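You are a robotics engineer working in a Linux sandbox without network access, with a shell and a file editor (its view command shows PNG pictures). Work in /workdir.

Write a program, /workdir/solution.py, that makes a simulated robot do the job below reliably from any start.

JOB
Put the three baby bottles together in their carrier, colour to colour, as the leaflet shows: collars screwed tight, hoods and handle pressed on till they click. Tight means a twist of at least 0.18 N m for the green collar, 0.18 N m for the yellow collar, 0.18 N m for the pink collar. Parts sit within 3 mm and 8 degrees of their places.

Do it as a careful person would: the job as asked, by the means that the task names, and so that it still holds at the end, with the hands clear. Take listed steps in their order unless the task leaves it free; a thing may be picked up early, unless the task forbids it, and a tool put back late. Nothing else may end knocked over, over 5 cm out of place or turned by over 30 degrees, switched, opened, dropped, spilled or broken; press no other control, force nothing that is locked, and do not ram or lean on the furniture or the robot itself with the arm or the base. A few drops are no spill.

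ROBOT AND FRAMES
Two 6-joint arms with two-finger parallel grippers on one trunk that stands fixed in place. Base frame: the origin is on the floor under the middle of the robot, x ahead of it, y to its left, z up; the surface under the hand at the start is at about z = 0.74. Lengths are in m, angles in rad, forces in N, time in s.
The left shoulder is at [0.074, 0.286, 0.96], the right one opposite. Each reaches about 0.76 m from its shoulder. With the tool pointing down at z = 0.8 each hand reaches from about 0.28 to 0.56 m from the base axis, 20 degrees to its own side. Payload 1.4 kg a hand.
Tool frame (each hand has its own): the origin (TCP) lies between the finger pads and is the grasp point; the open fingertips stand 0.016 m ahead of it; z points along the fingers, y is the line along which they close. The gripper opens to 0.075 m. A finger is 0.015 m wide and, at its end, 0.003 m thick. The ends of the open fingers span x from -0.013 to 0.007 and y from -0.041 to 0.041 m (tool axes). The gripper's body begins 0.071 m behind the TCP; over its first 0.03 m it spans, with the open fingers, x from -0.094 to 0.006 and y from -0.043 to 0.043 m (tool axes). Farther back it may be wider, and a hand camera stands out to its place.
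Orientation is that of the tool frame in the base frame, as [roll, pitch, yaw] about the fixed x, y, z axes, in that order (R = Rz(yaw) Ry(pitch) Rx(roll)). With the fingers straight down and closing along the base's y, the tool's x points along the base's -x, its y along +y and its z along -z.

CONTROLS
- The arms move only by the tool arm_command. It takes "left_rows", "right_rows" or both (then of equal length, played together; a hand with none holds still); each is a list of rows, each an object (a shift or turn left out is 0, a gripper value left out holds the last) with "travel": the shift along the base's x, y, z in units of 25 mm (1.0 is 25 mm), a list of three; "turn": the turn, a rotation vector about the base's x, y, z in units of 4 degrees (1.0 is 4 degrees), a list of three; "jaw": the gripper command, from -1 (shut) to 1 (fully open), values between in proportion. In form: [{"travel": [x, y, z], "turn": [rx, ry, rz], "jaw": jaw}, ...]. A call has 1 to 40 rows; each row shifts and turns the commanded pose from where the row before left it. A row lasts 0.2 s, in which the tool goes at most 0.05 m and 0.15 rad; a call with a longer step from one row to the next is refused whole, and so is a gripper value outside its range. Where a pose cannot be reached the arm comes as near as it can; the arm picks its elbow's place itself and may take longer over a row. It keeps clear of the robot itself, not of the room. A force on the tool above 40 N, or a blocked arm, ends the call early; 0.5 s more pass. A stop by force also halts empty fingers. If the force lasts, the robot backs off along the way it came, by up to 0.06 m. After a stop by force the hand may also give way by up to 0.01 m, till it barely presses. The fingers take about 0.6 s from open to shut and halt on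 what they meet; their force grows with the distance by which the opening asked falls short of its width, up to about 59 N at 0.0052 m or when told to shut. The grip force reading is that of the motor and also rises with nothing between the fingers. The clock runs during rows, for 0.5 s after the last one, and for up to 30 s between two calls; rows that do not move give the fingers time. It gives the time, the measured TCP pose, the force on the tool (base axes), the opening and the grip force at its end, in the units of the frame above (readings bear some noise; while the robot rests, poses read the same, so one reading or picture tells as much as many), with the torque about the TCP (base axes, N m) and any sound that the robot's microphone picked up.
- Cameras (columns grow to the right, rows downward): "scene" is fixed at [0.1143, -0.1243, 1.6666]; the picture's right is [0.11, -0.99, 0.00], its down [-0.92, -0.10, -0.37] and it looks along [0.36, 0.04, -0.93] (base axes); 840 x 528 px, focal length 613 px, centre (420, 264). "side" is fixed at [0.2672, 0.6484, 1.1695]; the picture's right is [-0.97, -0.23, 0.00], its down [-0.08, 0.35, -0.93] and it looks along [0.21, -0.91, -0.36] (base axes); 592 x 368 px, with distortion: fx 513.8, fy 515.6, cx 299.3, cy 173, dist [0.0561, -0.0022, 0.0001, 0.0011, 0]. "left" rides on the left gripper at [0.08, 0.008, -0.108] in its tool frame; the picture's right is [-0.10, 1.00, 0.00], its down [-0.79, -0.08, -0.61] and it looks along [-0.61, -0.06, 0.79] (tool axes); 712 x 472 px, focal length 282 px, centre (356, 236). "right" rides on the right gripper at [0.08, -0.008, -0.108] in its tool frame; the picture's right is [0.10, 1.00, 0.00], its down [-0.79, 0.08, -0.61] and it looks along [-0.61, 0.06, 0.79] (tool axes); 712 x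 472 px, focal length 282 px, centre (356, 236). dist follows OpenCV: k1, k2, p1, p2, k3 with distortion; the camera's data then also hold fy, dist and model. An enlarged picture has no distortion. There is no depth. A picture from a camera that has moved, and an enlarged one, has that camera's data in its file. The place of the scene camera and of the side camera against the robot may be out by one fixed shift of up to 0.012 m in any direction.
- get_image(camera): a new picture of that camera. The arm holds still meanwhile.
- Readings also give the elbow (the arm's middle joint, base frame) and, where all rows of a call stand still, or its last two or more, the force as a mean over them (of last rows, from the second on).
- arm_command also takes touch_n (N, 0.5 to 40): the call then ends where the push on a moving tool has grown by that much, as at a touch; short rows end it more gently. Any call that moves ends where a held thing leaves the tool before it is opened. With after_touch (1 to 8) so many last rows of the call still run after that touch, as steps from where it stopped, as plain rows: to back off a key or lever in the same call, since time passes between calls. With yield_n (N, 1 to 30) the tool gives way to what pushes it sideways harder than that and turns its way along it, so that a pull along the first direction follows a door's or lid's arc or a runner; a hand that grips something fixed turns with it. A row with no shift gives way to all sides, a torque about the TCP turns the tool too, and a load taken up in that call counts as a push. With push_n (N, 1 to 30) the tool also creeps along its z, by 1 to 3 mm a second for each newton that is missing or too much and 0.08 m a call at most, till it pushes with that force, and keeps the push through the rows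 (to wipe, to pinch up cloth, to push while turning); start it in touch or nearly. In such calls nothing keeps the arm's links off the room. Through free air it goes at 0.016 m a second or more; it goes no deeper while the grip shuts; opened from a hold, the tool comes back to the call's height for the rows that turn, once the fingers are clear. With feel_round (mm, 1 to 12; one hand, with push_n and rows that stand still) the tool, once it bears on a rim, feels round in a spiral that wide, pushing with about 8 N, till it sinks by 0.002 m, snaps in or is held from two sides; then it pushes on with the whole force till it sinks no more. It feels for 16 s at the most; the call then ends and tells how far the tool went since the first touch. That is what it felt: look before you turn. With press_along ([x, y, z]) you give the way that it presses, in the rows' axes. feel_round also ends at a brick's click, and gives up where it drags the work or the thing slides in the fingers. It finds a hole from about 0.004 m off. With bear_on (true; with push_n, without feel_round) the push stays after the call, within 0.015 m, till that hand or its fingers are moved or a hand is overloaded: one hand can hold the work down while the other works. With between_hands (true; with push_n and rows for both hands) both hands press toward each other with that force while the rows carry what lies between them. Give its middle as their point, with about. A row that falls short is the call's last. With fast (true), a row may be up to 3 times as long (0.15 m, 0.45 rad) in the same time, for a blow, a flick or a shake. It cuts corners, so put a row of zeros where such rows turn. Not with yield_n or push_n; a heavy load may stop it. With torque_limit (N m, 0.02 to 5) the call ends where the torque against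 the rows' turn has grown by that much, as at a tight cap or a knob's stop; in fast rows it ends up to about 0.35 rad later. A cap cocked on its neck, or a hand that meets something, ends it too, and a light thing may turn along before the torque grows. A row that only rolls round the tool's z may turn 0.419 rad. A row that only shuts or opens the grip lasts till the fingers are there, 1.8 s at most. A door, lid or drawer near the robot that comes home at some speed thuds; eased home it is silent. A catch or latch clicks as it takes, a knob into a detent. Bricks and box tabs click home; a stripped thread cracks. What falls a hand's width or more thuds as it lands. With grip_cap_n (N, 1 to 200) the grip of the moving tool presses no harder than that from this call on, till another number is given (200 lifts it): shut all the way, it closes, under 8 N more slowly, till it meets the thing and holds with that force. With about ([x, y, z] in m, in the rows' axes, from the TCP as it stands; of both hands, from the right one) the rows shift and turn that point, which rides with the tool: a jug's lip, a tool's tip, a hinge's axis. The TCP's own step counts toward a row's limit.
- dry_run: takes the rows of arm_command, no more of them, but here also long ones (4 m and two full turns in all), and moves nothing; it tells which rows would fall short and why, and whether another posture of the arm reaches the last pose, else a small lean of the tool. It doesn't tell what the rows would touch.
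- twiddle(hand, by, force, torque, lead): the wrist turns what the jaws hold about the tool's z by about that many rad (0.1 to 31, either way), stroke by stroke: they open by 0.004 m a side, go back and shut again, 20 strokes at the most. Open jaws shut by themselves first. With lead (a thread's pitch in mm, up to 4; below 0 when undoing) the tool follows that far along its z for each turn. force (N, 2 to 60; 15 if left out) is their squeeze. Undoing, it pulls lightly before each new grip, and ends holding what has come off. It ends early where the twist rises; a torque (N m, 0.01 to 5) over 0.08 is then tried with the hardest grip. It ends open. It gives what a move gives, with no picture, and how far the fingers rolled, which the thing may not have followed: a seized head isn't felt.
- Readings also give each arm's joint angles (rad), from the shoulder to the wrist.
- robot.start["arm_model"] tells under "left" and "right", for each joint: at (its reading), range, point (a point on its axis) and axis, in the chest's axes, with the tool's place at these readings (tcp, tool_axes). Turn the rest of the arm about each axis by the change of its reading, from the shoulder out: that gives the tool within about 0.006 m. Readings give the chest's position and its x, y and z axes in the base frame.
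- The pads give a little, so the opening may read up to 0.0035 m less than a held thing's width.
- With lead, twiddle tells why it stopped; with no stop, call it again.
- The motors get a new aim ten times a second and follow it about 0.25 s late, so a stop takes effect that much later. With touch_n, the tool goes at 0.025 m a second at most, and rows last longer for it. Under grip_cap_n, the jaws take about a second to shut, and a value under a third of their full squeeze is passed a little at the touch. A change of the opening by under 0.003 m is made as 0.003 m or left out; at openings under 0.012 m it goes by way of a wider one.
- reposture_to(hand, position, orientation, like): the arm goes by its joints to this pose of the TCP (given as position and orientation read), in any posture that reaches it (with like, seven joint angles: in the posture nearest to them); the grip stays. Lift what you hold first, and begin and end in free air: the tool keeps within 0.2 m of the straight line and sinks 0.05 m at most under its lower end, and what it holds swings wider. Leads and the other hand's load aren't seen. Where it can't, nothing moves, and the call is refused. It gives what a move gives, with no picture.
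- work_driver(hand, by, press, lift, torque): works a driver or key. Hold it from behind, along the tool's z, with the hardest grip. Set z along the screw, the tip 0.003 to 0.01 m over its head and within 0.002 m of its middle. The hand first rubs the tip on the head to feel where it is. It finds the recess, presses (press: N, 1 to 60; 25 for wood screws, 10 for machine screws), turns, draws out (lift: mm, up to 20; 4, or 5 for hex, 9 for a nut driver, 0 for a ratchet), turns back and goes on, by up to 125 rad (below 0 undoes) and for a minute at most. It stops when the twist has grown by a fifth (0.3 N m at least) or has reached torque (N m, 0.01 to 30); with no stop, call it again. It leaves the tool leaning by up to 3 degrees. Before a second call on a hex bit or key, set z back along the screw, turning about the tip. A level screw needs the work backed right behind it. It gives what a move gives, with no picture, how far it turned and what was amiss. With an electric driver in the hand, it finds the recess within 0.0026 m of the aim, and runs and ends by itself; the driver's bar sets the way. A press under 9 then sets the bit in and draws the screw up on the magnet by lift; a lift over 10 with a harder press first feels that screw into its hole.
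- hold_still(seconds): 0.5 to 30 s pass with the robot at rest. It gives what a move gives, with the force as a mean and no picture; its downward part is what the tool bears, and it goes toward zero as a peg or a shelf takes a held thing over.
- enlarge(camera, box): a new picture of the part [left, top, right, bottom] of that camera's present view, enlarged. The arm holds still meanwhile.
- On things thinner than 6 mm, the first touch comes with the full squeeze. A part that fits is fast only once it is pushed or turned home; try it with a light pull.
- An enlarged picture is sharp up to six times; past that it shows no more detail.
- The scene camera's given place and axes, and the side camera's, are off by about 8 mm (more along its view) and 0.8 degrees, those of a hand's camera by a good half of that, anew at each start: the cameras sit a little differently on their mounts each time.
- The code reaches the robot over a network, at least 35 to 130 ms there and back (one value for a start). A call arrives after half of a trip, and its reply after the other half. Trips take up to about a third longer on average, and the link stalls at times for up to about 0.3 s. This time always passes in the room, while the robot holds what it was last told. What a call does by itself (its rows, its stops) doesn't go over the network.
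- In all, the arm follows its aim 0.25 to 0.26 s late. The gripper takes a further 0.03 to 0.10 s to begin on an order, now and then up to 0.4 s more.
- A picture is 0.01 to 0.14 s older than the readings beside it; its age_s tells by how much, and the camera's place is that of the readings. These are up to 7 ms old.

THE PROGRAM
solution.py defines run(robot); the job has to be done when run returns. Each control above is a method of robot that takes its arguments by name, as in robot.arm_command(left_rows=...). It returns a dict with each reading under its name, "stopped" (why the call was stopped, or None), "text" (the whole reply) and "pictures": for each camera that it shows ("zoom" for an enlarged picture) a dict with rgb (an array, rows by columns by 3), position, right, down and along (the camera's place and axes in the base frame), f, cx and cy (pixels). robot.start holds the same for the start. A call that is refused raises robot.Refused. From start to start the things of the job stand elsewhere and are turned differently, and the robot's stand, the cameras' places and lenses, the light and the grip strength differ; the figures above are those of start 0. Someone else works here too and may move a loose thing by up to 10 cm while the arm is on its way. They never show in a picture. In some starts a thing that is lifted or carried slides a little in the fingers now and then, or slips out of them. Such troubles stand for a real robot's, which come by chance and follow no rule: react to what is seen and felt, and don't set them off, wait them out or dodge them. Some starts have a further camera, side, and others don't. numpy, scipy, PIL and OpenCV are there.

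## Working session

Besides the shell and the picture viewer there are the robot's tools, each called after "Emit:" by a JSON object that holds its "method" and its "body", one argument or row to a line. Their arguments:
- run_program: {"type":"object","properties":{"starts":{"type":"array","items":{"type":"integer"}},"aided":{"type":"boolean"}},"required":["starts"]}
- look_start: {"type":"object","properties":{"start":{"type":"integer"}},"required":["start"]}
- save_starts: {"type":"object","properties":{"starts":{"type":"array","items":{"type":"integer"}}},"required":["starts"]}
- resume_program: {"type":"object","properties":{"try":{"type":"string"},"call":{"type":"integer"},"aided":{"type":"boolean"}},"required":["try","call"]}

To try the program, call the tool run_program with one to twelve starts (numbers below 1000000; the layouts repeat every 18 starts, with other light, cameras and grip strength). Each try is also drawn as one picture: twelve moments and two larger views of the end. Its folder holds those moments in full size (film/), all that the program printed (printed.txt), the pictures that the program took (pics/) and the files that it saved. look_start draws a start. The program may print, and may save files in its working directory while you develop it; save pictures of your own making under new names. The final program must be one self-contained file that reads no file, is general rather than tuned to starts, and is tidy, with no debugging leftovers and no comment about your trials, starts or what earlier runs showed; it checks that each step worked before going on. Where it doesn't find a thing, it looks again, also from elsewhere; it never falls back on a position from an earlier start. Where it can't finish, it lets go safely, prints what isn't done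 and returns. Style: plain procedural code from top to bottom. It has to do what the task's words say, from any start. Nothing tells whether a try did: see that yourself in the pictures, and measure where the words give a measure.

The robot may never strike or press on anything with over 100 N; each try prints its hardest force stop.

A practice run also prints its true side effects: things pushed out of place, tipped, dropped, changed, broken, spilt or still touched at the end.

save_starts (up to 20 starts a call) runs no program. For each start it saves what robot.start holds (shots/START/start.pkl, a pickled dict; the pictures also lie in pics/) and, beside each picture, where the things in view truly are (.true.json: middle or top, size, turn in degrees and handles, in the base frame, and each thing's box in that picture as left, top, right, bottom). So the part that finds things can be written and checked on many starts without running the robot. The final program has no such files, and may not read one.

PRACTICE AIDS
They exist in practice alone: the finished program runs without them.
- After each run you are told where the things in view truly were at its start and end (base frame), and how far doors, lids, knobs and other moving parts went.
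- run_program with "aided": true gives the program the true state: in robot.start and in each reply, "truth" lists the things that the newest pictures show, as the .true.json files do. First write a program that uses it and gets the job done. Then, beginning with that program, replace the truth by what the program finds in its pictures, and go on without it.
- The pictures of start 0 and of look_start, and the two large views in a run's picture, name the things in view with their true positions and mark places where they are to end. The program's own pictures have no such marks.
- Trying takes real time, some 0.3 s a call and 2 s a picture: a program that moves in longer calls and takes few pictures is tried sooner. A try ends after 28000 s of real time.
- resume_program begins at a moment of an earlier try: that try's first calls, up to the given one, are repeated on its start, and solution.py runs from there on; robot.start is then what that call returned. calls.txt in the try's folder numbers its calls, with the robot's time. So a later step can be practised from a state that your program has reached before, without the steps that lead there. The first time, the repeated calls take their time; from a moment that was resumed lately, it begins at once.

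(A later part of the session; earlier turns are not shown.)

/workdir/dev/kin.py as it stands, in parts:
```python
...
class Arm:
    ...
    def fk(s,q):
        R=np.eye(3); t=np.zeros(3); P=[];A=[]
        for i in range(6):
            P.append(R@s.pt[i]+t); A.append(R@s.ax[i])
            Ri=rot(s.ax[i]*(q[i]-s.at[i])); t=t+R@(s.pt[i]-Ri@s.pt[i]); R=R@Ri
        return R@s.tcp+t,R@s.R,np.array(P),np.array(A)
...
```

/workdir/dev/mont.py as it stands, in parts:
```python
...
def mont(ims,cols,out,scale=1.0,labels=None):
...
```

```bash
cd /workdir; cat dev/an5.py; cat solution.py; cat dev/mont.py; ls shots/14 shots/14/pics; python3 -c "
import json
d=json.load(open('shots/14/pics/000_scene.true.json'));print(json.dumps(d)[:3000])"
```

```text
import sys,time,pickle; sys.path.insert(0,'/workdir/dev')
from vis import *
from kin import Arm,IDX
np.set_printoptions(precision=1,suppress=True,linewidth=220,formatter={'float':lambda x:f'{x:6.1f}'})
def grav(P,A,p):
    M=[(1.0,(P[1]+P[2])/2,2),(1.0,(P[2]+P[3])/2,3),(0.5,P[4],4),(0.4,P[5],5),(0.6,P[5]+A[5]*np.sign((p-P[5])@A[5])*0.04,6)]
    return np.array([sum(np.cross(c-P[j],[0,0,-9.8*m])@A[j] for m,c,n in M if j<n) for j in range(6)])
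for f in sys.argv[1:]:
  out,st=pickle.load(open(f,'rb'))
  for h in('right','left'):
    a=Arm(st,h); Js=[];Y=[];Ws=[]
    for hh,r,C0,R0,C,R,g,s,cov,cmd in out:
        if hh!=h or g<.62*s: continue
        q=np.array(r[h+'_joint angles'])[IDX]; p,Rt,P,A=a.fk(q)
        Jq=np.r_[np.cross(A,C0-P).T,A.T]; gv=grav(P,A,p)
        qc,_=a.ik(cmd[0],cmd[1],q)
        Jb=np.block([[np.eye(3),np.cross(np.eye(3),C0-P[0]).T],[np.zeros((3,3)),np.eye(3)]])
        Jc=np.block([[Rt,np.zeros((3,3))],[np.zeros((3,3)),Rt]])
        Js.append(np.c_[Jq,Jc,Jq*gv,Jb,Jq*np.tanh((qc-q)/.004)]); Y.append(np.r_[C-C0,rotvec(R@R0.T)]); Ws.append(np.linalg.inv(cov+np.diag([.0003]*3+[.0005]*3)**2))
    for name,sg in (('off+cam',[.03]*6+[.005]*3+[.008]*3+[1e-7]*18),('+sag',[.03]*6+[.005]*3+[.008]*3+[.02]*6+[1e-7]*12),('+base',[.03]*6+[.005]*3+[.008]*3+[.02]*6+[.005]*6+[1e-7]*6),('+back',[.03]*6+[.005]*3+[.008]*3+[.02]*6+[1e-7]*6+[.005]*6)):
        H=np.diag(1/np.array(sg)**2)+sum(J.T@W@J for J,W in zip(Js,Ws)); x=np.linalg.solve(H,sum(J.T@W@y for J,W,y in zip(Js,Ws,Y)))
        E=np.array([y-J@x for J,y in zip(Js,Y)])
        print(h,name,'chi',np.mean([e@W@e/6 for e,W in zip(E,Ws)]).round(2),'rms',E.std(0)*1e3,'\n    off',x[:6]*1e3,'cam',x[6:12]*1e3,'sag',x[12:18]*1e3,'x',(x[18:24]+x[24:])*1e3)
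import sys; sys.path.insert(0,'/workdir/dev')
from mv import *
from rect import proj
def run(robot):
    g=Rig(robot); out={}
    def z(name,cam,X,w):
        p=robot.start['pictures'][cam]; X=np.array(X); u=proj(p,X); h=w*p['f']/np.linalg.norm(X-p['position'])
        out[name]=(robot.enlarge(camera=cam,box=[u[0]-1.6*h,u[1]-h,u[0]+1.6*h,u[1]+h])['pictures']['zoom'],g.log[-1][2])
    h='left'; p=g.cmd[h][0]; g.line(h,[.33,.25,1.0],g.cmd[h][1])
    g.line(h,[.33,.10,.93],tool(np.radians(-12),0)); z('side','side',[.33,.10,.99],.09)
    g.line(h,[.33,.10,.93],tool(np.radians(-102),0)); z('back','side',[.33,.10,.99],.09)
    g.line(h,[.33,.10,.93],tool(np.radians(-102),0),jaw=-1,rest=4); z('back shut','side',[.33,.10,.99],.09)
    g.line(h,[.33,.10,.93],tool(np.radians(-12),0)); z('side shut','side',[.33,.10,.95],.05)
    g.line(h,[.42,.10,1.0],tool(np.radians(-12),1.2))
    for j in (1,.5,0,-.5,-1):
        g.line(h,*g.cmd[h],jaw=j,rest=4)
        out['jaw',j]=(robot.get_image(camera=h)['pictures'][h],g.log[-1][2])
        out['zoom',j]=(robot.enlarge(camera=h,box=[236,170,476,330])['pictures']['zoom'],g.log[-1][2])
    pickle.dump(out,open('z.pkl','wb'))
import sys,cv2,numpy as np
def mont(ims,cols,out,scale=1.0,labels=None):
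    ims=[cv2.imread(i) if isinstance(i,str) else i for i in ims]
    h=max(i.shape[0] for i in ims); w=max(i.shape[1] for i in ims)
    rows=(len(ims)+cols-1)//cols
    M=np.zeros((rows*h,cols*w,3),np.uint8)
    for k,i in enumerate(ims):
        i=i.copy()
        if labels: cv2.putText(i,str(labels[k]),(5,20),0,0.7,(0,0,255),2)
        M[k//cols*h:k//cols*h+i.shape[0],k%cols*w:k%cols*w+i.shape[1]]=i
    if scale!=1: M=cv2.resize(M,None,fx=scale,fy=scale,interpolation=cv2.INTER_AREA if scale<1 else cv2.INTER_CUBIC)
    cv2.imwrite(out,M)
if __name__=='__main__':
    mont(sys.argv[4:],int(sys.argv[2]),sys.argv[1],float(sys.argv[3]),[a.split('/')[-1][:-4] for a in sys.argv[4:]])
shots/14:
pics
start.pkl

shots/14/pics:
000_left.json
000_left.png
000_left.true.json
000_right.json
000_right.png
000_right.true.json
000_scene.json
000_scene.png
000_scene.true.json
000_side.json
000_side.png
000_side.true.json
{"time_s": 0.0, "things": [{"name": "bottle carrier", "centre": [0.482, 0.045, 0.753], "size": [0.23, 0.105, 0.027], "yaw": -90.0, "tilt": 0, "foot_top_z": [0.74, 0.767], "box": [348, 170, 480, 228]}, {"name": "green baby bottle", "centre": [0.507, 0.219, 0.796], "size": [0.048, 0.048, 0.112], "yaw": -77.0, "tilt": 0, "foot_top_z": [0.74, 0.852], "box": [291, 152, 329, 198]}, {"name": "vent insert", "centre": [0.314, 0.021, 0.749], "size": [0.034, 0.033, 0.017], "yaw": 17.0, "tilt": 0, "foot_top_z": [0.74, 0.757], "box": [417, 286, 421, 300]}, {"name": "bottle teat", "centre": [0.299, 0.11, 0.758], "size": [0.034, 0.033, 0.036], "yaw": 38.0, "tilt": 0, "foot_top_z": [0.74, 0.776], "box": [365, 292, 385, 312]}, {"name": "yellow baby bottle", "centre": [0.42, 0.273, 0.796], "size": [0.048, 0.048, 0.112], "yaw": -113.0, "tilt": 0, "foot_top_z": [0.74, 0.852], "box": [269, 225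, 297, 244]}, {"name": "vent insert", "centre": [0.217, 0.057, 0.749], "size": [0.034, 0.033, 0.017], "yaw": 160.0, "tilt": 0, "foot_top_z": [0.74, 0.757], "box": [395, 340, 416, 362]}, {"name": "bottle teat", "centre": [0.285, 0.287, 0.758], "size": [0.034, 0.033, 0.036], "yaw": 87.0, "tilt": 0, "foot_top_z": [0.74, 0.776], "box": [260, 300, 281, 320]}, {"name": "pink baby bottle", "centre": [0.295, 0.196, 0.796], "size": [0.048, 0.048, 0.112], "yaw": -144.0, "tilt": 0, "foot_top_z": [0.74, 0.852], "box": [299, 283, 338, 319]}, {"name": "vent insert", "centre": [0.414, -0.161, 0.749], "size": [0.034, 0.033, 0.017], "yaw": -56.0, "tilt": 0, "foot_top_z": [0.74, 0.757]}, {"name": "bottle teat", "centre": [0.38, 0.104, 0.758], "size": [0.034, 0.033, 0.036], "yaw": 17.0, "tilt": 0, "foot_top_z": [0.74, 0.776], "box": [369, 246, 389, 266]}, {"name": "green collar", "centre": [0.366, -0.057, 0.749], "size": [0.045, 0.045, 0.018], "yaw": 76.0, "tilt": 0, "foot_top_z": [0.74, 0.758]}, {"name": "green hood", "centre": [0.51, -0.124, 0.763], "size": [0.045, 0.045, 0.045], "yaw": 103.0, "tilt": 0, "foot_top_z": [0.74, 0.785], "box": [497, 167, 524, 196]}, {"name": "yellow collar", "centre": [0.376, 0.173, 0.749], "size": [0.045, 0.045, 0.018], "yaw": 90.0, "tilt": 0, "foot_top_z": [0.74, 0.758], "box": [326, 244, 353, 271]}, {"name": "yellow hood", "centre": [0.306, -0.174, 0.763], "size": [0.045, 0.045, 0.045], "yaw": 180.0, "tilt": 0, "foot_top_z": [0.74, 0.785]}, {"name": "pink collar", "centre": [0.584, 0.127, 0.749], "size": [0.045, 0.045, 0.018], "yaw": 86.0, "tilt": 0, "foot_top_z": [0.74, 0.758], "box": [356, 131, 382, 157]}, {"name": "pink hood", "centre": [0.279, -0.042, 0.763], "size": [0.045, 0.045, 0.045], "yaw": -74.0, "tilt": 0, "foot_top_z": [0.74, 0.785], "box": [451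, 302, 479, 328]}]}
```

```bash
cd /workdir; python3 - <<'E'
import pickle,sys,numpy as np,cv2
sys.path.insert(0,'dev')
from mont import mont
z=pickle.load(open('runs/006_start9/z.pkl','rb'))
ims=[z['jaw',1][0]['rgb'][:,:,::-1],z['jaw',0][0]['rgb'][:,:,::-1],z['zoom',1][0]['rgb'][:,:,::-1],z['side shut'][0]['rgb'][:,:,::-1]]
mont([np.ascontiguousarray(i) for i in ims],2,'view/a.png')
for s in (0,5,11):
    st=pickle.load(open(f'shots/{s}/start.pkl','rb'))
    for h in ('left','right'):
        m=st['arm_model'][h]
        print(s,h,st['chest position'],np.round(m['point'][0],4),np.round(m['range'],3).tolist())
E
```

```text
0 left [0.0001, 0.0001, 0.96] [ 0.06    0.3    -0.0409] [[-2.583, 3.019], [-1.536, 2.059], [0.0, 0.0], [0.035, 3.054], [-1.536, 1.536], [0.035, 3.107], [-2.059, 2.059]]
0 right [0.0001, 0.0001, 0.96] [ 0.06   -0.3    -0.0409] [[-2.583, 3.019], [-1.536, 2.059], [0.0, 0.0], [0.035, 3.054], [-1.536, 1.536], [0.035, 3.107], [-2.059, 2.059]]
5 left [-0.0001, -0.0001, 0.9597] [ 0.06    0.3    -0.0409] [[-2.583, 3.019], [-1.536, 2.059], [0.0, 0.0], [0.035, 3.054], [-1.536, 1.536], [0.035, 3.107], [-2.059, 2.059]]
5 right [-0.0001, -0.0001, 0.9597] [ 0.06   -0.3    -0.0409] [[-2.583, 3.019], [-1.536, 2.059], [0.0, 0.0], [0.035, 3.054], [-1.536, 1.536], [0.035, 3.107], [-2.059, 2.059]]
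11 left [0.0001, 0.0, 0.96] [ 0.06    0.3    -0.0409] [[-2.583, 3.019], [-1.536, 2.059], [0.0, 0.0], [0.035, 3.054], [-1.536, 1.536], [0.035, 3.107], [-2.059, 2.059]]
11 right [0.0001, 0.0, 0.96] [ 0.06   -0.3    -0.0409] [[-2.583, 3.019], [-1.536, 2.059], [0.0, 0.0], [0.035, 3.054], [-1.536, 1.536], [0.035, 3.107], [-2.059, 2.059]]
```

View /workdir/view/a.png

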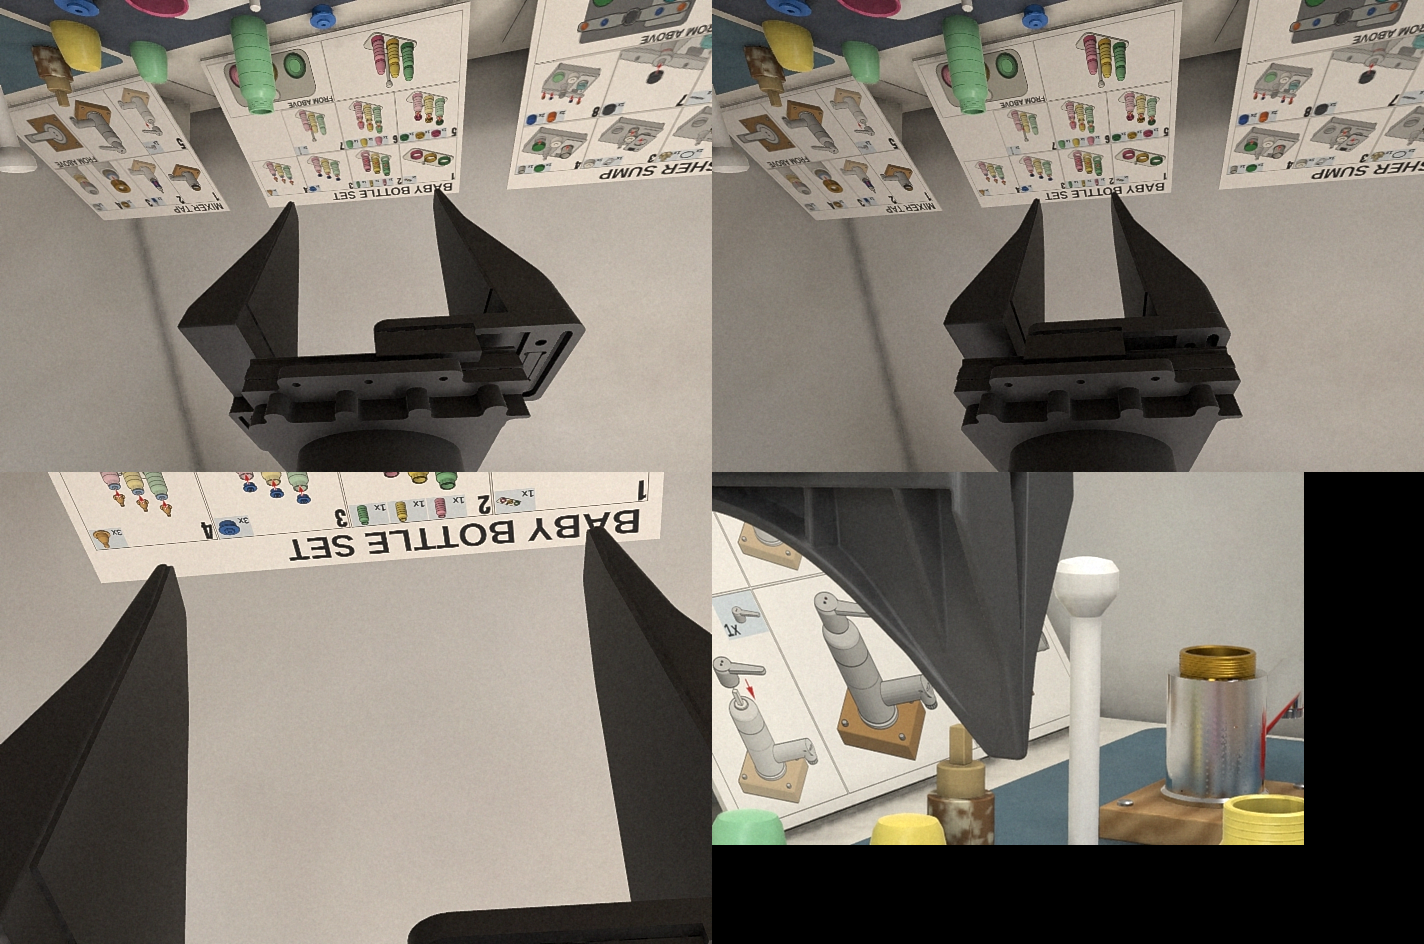

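View /workdir/shots/14/pics/000_scene.png

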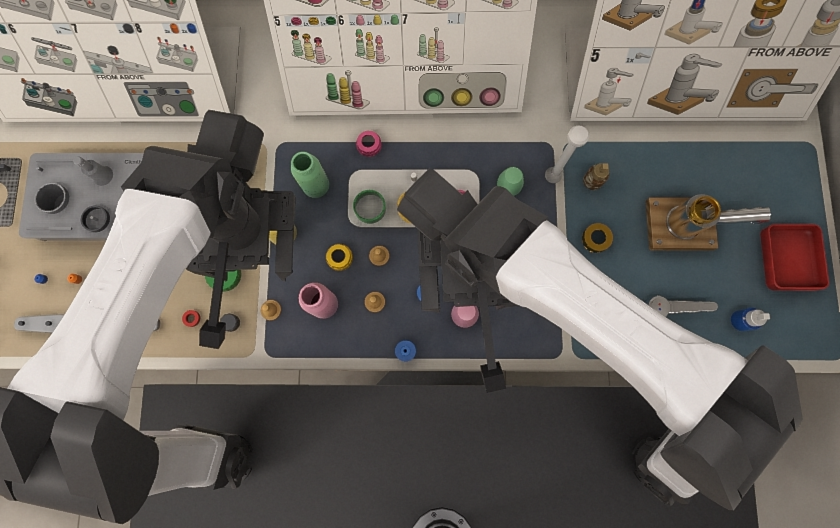

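```bash
mkdir -p /workdir/src; cd /workdir; cat > src/a_base.py <<'E'
"""Assembles three baby bottles in their carrier with two arms and their cameras."""
import cv2
import numpy as np
from scipy.linalg import expm
from scipy.spatial import ConvexHull
from scipy.spatial.transform import Rotation

MM = 0.001
DEG = np.pi / 180
TABLE = 0.74
UP = np.array([0.0, 0.0, 1.0])
HANDS = ('left', 'right')
SIDE = {'left': 1, 'right': -1}
OTHER = {'left': 'right', 'right': 'left'}

job = {}  # the robot, its last reply, the parts and the running estimate of where everything is


# ---------------------------------------------------------------- geometry

def unit(v):
    return v / np.maximum(np.linalg.norm(v, axis=-1, keepdims=True), 1e-12)


def rot(vector):
    return Rotation.from_rotvec(vector).as_matrix()


def rotvec(R):
    return Rotation.from_matrix(R).as_rotvec()


def skew(v):
    return np.array([[0, -v[2], v[1]], [v[2], 0, -v[0]], [-v[1], v[0], 0]])


def pose(p, R=np.eye(3)):
    T = np.eye(4)
    T[:3, :3], T[:3, 3] = R, p
    return T


def inverse(T):
    return pose(-T[:3, :3].T @ T[:3, 3], T[:3, :3].T)


def apply(T, points):
    return points @ T[:3, :3].T + T[:3, 3]


def raised(T, height):
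    return pose(UP * height) @ T


def screw(twist):
    """The motion that a twist (shift, turn) makes."""
    M = np.zeros((4, 4))
    M[:3, :3], M[:3, 3] = skew(twist[3:]), twist[:3]
    return expm(M)


def adjoint(T):
    """Carries twists from the frame T to the frame that T is given in."""
    A = np.zeros((6, 6))
    A[:3, :3] = A[3:, 3:] = T[:3, :3]
    A[:3, 3:] = skew(T[:3, 3]) @ T[:3, :3]
    return A


def leaning(yaw, tilt):
    """Tool axes with the fingers leaning from straight down towards the heading yaw."""
    return rot(UP * yaw) @ rot([0, -tilt, 0]) @ np.diag([-1.0, 1.0, -1.0])


def between(A, B, shares):
    """Poses on the straight way from A to B."""
    poses = np.tile(np.eye(4), (len(shares), 1, 1))
    poses[:, :3, 3] = A[:3, 3] + np.outer(shares, B[:3, 3] - A[:3, 3])
    poses[:, :3, :3] = rot(np.outer(shares, rotvec(B[:3, :3] @ A[:3, :3].T))) @ A[:3, :3]
    return poses


def line(A, B, shift, turn):
    """Poses from A (left out) to B in steps no longer than shift and turn."""
    size = max(np.linalg.norm(B[:3, 3] - A[:3, 3]) / shift, np.linalg.norm(rotvec(B[:3, :3] @ A[:3, :3].T)) / turn)
    count = int(size) + 1
    return between(A, B, np.arange(1, count + 1) / count)


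# ---------------------------------------------------------------- the arms

UPPER_ARM, FOREARM, ELBOW_BEND = 0.264, 0.2522, 0.2402
JOINT_LOW = np.array([-2.5, -1.536, 0.24, -1.536, -1.536, -2.059])
JOINT_HIGH = np.array([2.5, 2.059, 3.054, 1.536, 1.536, 2.059])


def arm_base(hand):
    return np.array([0.06, 0.3 * SIDE[hand], 0.96])


def heading(hand, point):
    x, y = (point - arm_base(hand))[:2]
    return np.arctan2(y, x)


def posture(hand, T):
    """Joint places, axes and angles for one or many tool poses, and the slack to the nearest limit."""
    x, z, tcp = T[..., :3, 0], T[..., :3, 2], T[..., :3, 3]
    base = arm_base(hand) + 0 * tcp
    wrist = tcp - 0.1664 * z - 0.0438 * x
    out = unit((wrist - base) * [1, 1, 0])
    across = np.cross(UP, out)
    sideways = (z * across).sum(-1)
    ahead = unit(z - sideways[..., None] * across)
    under = np.cross(across, ahead)
    shoulder, knuckle = base + 0.02 * out, wrist - 0.074 * ahead
    span = knuckle - shoulder
    length = np.linalg.norm(span, axis=-1)
    bend = np.arccos(np.clip((length ** 2 - UPPER_ARM ** 2 - FOREARM ** 2) / (2 * UPPER_ARM * FOREARM), -1, 1))
    lean = np.arctan2((span * out).sum(-1), span[..., 2]) - np.arctan2(FOREARM * np.sin(bend), UPPER_ARM + FOREARM * np.cos(bend))
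    elbow = shoulder + UPPER_ARM * (np.sin(lean)[..., None] * out + np.cos(lean)[..., None] * UP)
    pitch = np.arctan2(-ahead[..., 2], (ahead * out).sum(-1)) - (lean + bend + ELBOW_BEND - np.pi / 2)
    roll = np.arctan2((np.cross(under, x) * z).sum(-1), (under * x).sum(-1))
    angles = np.stack([np.arctan2(out[..., 1], out[..., 0]), lean, bend + ELBOW_BEND, pitch, np.arcsin(sideways), roll], -1)
    slack = np.minimum(np.minimum(angles - JOINT_LOW, JOINT_HIGH - angles).min(-1) * 0.15, UPPER_ARM + FOREARM - length)
    return {'points': np.stack([base, shoulder, elbow, knuckle, wrist, wrist], -2), 'angles': angles, 'slack': slack,
            'axes': np.stack([UP + 0 * tcp, across, across, across, -under, z], -2)}


def joint_twists(arm):
    return np.c_[np.cross(arm['points'], arm['axes']), arm['axes']]


def turned_by(arm, angles, T):
    """The tool pose T after each joint has turned on by the given angle."""
    for twist in (joint_twists(arm) * angles[:, None])[::-1]:
        T = screw(twist) @ T
    return T


def gravity_load(arm):
    """Rough torque of the arm's own weight on each joint."""
    P, A = arm['points'], arm['axes']
    masses = ((1.0, (P[1] + P[2]) / 2, 2), (1.0, (P[2] + P[3]) / 2, 3), (0.5, P[4], 4), (1.0, P[5] + 0.025 * A[5], 6))
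    load = np.zeros(6)
    for mass, centre, joints in masses:
        load[:joints] += (np.cross(centre - P, -9.8 * mass * UP) * A).sum(1)[:joints]
    return load


def read_pose(hand):
    reply = job['reply']
    return pose(reply[hand + '_position'], Rotation.from_euler('xyz', reply[hand + '_orientation']).as_matrix())


def opening(hand):
    return job['reply'][hand + '_width']
E
python3 - <<'E'
import sys,pickle; sys.path.insert(0,'src'); sys.path.insert(0,'dev')
from a_base import *
from kin import Arm
st=pickle.load(open('shots/0/start.pkl','rb'))
for h in HANDS:
    a=Arm(st,h)
    for q in ([.3,.8,1.1,.5,1.9,.4],[-.3,1.1,.6,.7,1.2,-1.4]):
        p,R,P,A=a.fk(np.array(q)); o=posture(h,pose(p,R)); print(h,q,o['angles'].round(4),o['slack'].round(3),(o['axes']*A).sum(1).round(3))
        T=pose(p,R); d=np.array([.02,.03,-.04,.05,.03,-.02]); print((posture(h,turned_by(o,d,T))['angles']-o['angles']).round(4),gravity_load(o).round(2))
E
```

```text
left [0.3, 0.8, 1.1, 0.5, 1.9, 0.4] [-0.3     0.7997  1.1008  0.4996  0.3292 -0.4   ] 0.047 [-1.  1.  1.  1.  1. -1.]
[ 0.02  0.03 -0.04  0.05  0.03 -0.02] [ 0.   11.38  5.81  0.89 -0.06 -0.  ]
left [-0.3, 1.1, 0.6, 0.7, 1.2, -1.4] [ 0.3005  1.1009  0.5983  0.701  -0.3711  1.4004] 0.008 [-1.  1.  1.  1.  1. -1.]
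[ 0.02  0.03 -0.04  0.05  0.03 -0.02] [ 0.   12.72  5.8   0.89  0.07  0.  ]
right [0.3, 0.8, 1.1, 0.5, 1.9, 0.4] [ 0.3002  0.8     1.1007  0.4994 -0.3294  0.4002] 0.047 [ 1.  1.  1.  1. -1.  1.]
[ 0.02  0.03 -0.04  0.05  0.03 -0.02] [ 0.   11.38  5.81  0.89  0.06 -0.  ]
right [-0.3, 1.1, 0.6, 0.7, 1.2, -1.4] [-0.3003  1.1007  0.5991  0.7003  0.3709 -1.4001] 0.008 [ 1.  1.  1.  1. -1.  1.]
[ 0.02  0.03 -0.04  0.05  0.03 -0.02] [ 0.   12.72  5.8   0.89 -0.07  0.  ]
```

```bash
cd /workdir; cat > solution.py <<'E'
import sys,pickle; sys.path.insert(0,'/workdir/src')
from a_base import *
log=[]
cmd={}
def play(h,poses,tag='',**k):
    rows=[];A=cmd[h]
    for B in poses:
        rows.append({'travel':((B[:3,3]-A[:3,3])/0.025).tolist(),'turn':(rotvec(B[:3,:3]@A[:3,:3].T)/(4*DEG)).tolist()});A=B
    job['reply']=job['robot'].arm_command(**{h+'_rows':rows},**k); cmd[h]=A
    if job['reply']['stopped']: print(job['reply']['stopped'])
    log.append((tag,h,A,read_pose(h),job['reply']['t'],job['reply'][h+'_ft_force']))
def run(robot):
    job['robot']=robot; job['reply']=robot.start
    for h in HANDS: cmd[h]=read_pose(h)
    h='left'
    play(h,line(cmd[h],pose([.25,.45,1.02],leaning(.7,.3)),.04,.12))
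    h='right'
    play(h,line(cmd[h],raised(cmd[h],.05),.04,.12))
    p=np.array([.56,-.22,1.0]); T=pose(p,leaning(heading(h,p),.6))
    play(h,line(cmd[h],T,.04,.12))
    for i in range(3): play(h,[cmd[h]],'rest')
    for name,d,n in (('down',[0,0,-.002],14),('up',[0,0,.002],14),('down',[0,0,-.002],10),('out',[.001,0,0],10),('in',[-.001,0,0],14),('left',[0,.001,0],8),('right',[0,-.001,0],10)):
        for i in range(n): play(h,[pose(d)@cmd[h]],name)
    for rep in range(2):
      for rows in (1,3,8):
        for d in (.02,-.02):
            play(h,between(cmd[h],raised(cmd[h],d),np.arange(1,rows+1)/rows),f'z{d} {rows}')
            play(h,[cmd[h]],'rest')
    for j in range(6):
        for sg in (1,-1):
            for i in range(8):
                d=np.zeros(6); d[j]=sg*(.004 if j==1 else .003)
                play(h,[turned_by(posture(h,cmd[h]),d,cmd[h])],f'j{j} {sg}')
    pickle.dump(log,open('log.pkl','wb'))
E
```

```text
(no output)
```

Emit:
{"method": "run_program", "body": {
  "starts": [14],
  "aided": true
}}

```text
start 14: the program ran to its end; ended at 166 s after 206 calls; force stops 0; side effects: none; picture: runs/007_start14/film.png
truly, at the start (base frame, m): bottle carrier middle [0.482, 0.045, 0.753], turned -90.0 degrees; green baby bottle middle [0.507, 0.219, 0.796], turned -77.0 degrees; vent insert middle [0.314, 0.021, 0.749], turned 17.0 degrees; bottle teat middle [0.299, 0.11, 0.758], turned 38.0 degrees; yellow baby bottle middle [0.42, 0.273, 0.796], turned -113.0 degrees; vent insert middle [0.217, 0.057, 0.749], turned 160.0 degrees; bottle teat middle [0.285, 0.287, 0.758], turned 87.0 degrees; pink baby bottle middle [0.295, 0.196, 0.796], turned -144.0 degrees; vent insert middle [0.414, -0.161, 0.749], turned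 -56.0 degrees; bottle teat middle [0.38, 0.104, 0.758], turned 17.0 degrees; green collar middle [0.366, -0.057, 0.749], turned 76.0 degrees; green hood middle [0.51, -0.124, 0.763], turned 103.0 degrees; yellow collar middle [0.376, 0.173, 0.749], turned 90.0 degrees; yellow hood middle [0.306, -0.174, 0.763], turned 180.0 degrees; pink collar middle [0.584, 0.127, 0.749], turned 86.0 degrees; pink hood middle [0.279, -0.042, 0.763], turned -74.0 degrees
truly, at the end (base frame, m): bottle carrier middle [0.482, 0.045, 0.753], turned -90.0 degrees; green baby bottle middle [0.507, 0.219, 0.796], turned -77.0 degrees; vent insert middle [0.314, 0.021, 0.749], turned 17.0 degrees; bottle teat middle [0.299, 0.11, 0.758], turned 38.0 degrees; yellow baby bottle middle [0.42, 0.273, 0.796], turned -113.0 degrees; vent insert middle [0.217, 0.057, 0.749], turned 160.0 degrees; bottle teat middle [0.285, 0.287, 0.758], turned 87.0 degrees; pink baby bottle middle [0.295, 0.196, 0.796], turned -144.0 degrees; vent insert middle [0.414, -0.161, 0.749], turned -56.0 degrees; bottle teat middle [0.38, 0.104, 0.758], turned 17.0 degrees; green collar middle [0.366, -0.057, 0.749], turned 76.0 degrees; green hood middle [0.51, -0.124, 0.763], turned 103.0 degrees; yellow collar middle [0.376, 0.173, 0.749], turned 90.0 degrees; yellow hood middle [0.306, -0.174, 0.763], turned 180.0 degrees; pink collar middle [0.584, 0.127, 0.749], turned 86.0 degrees; pink hood middle [0.279, -0.042, 0.763], turned -74.0 degrees
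```

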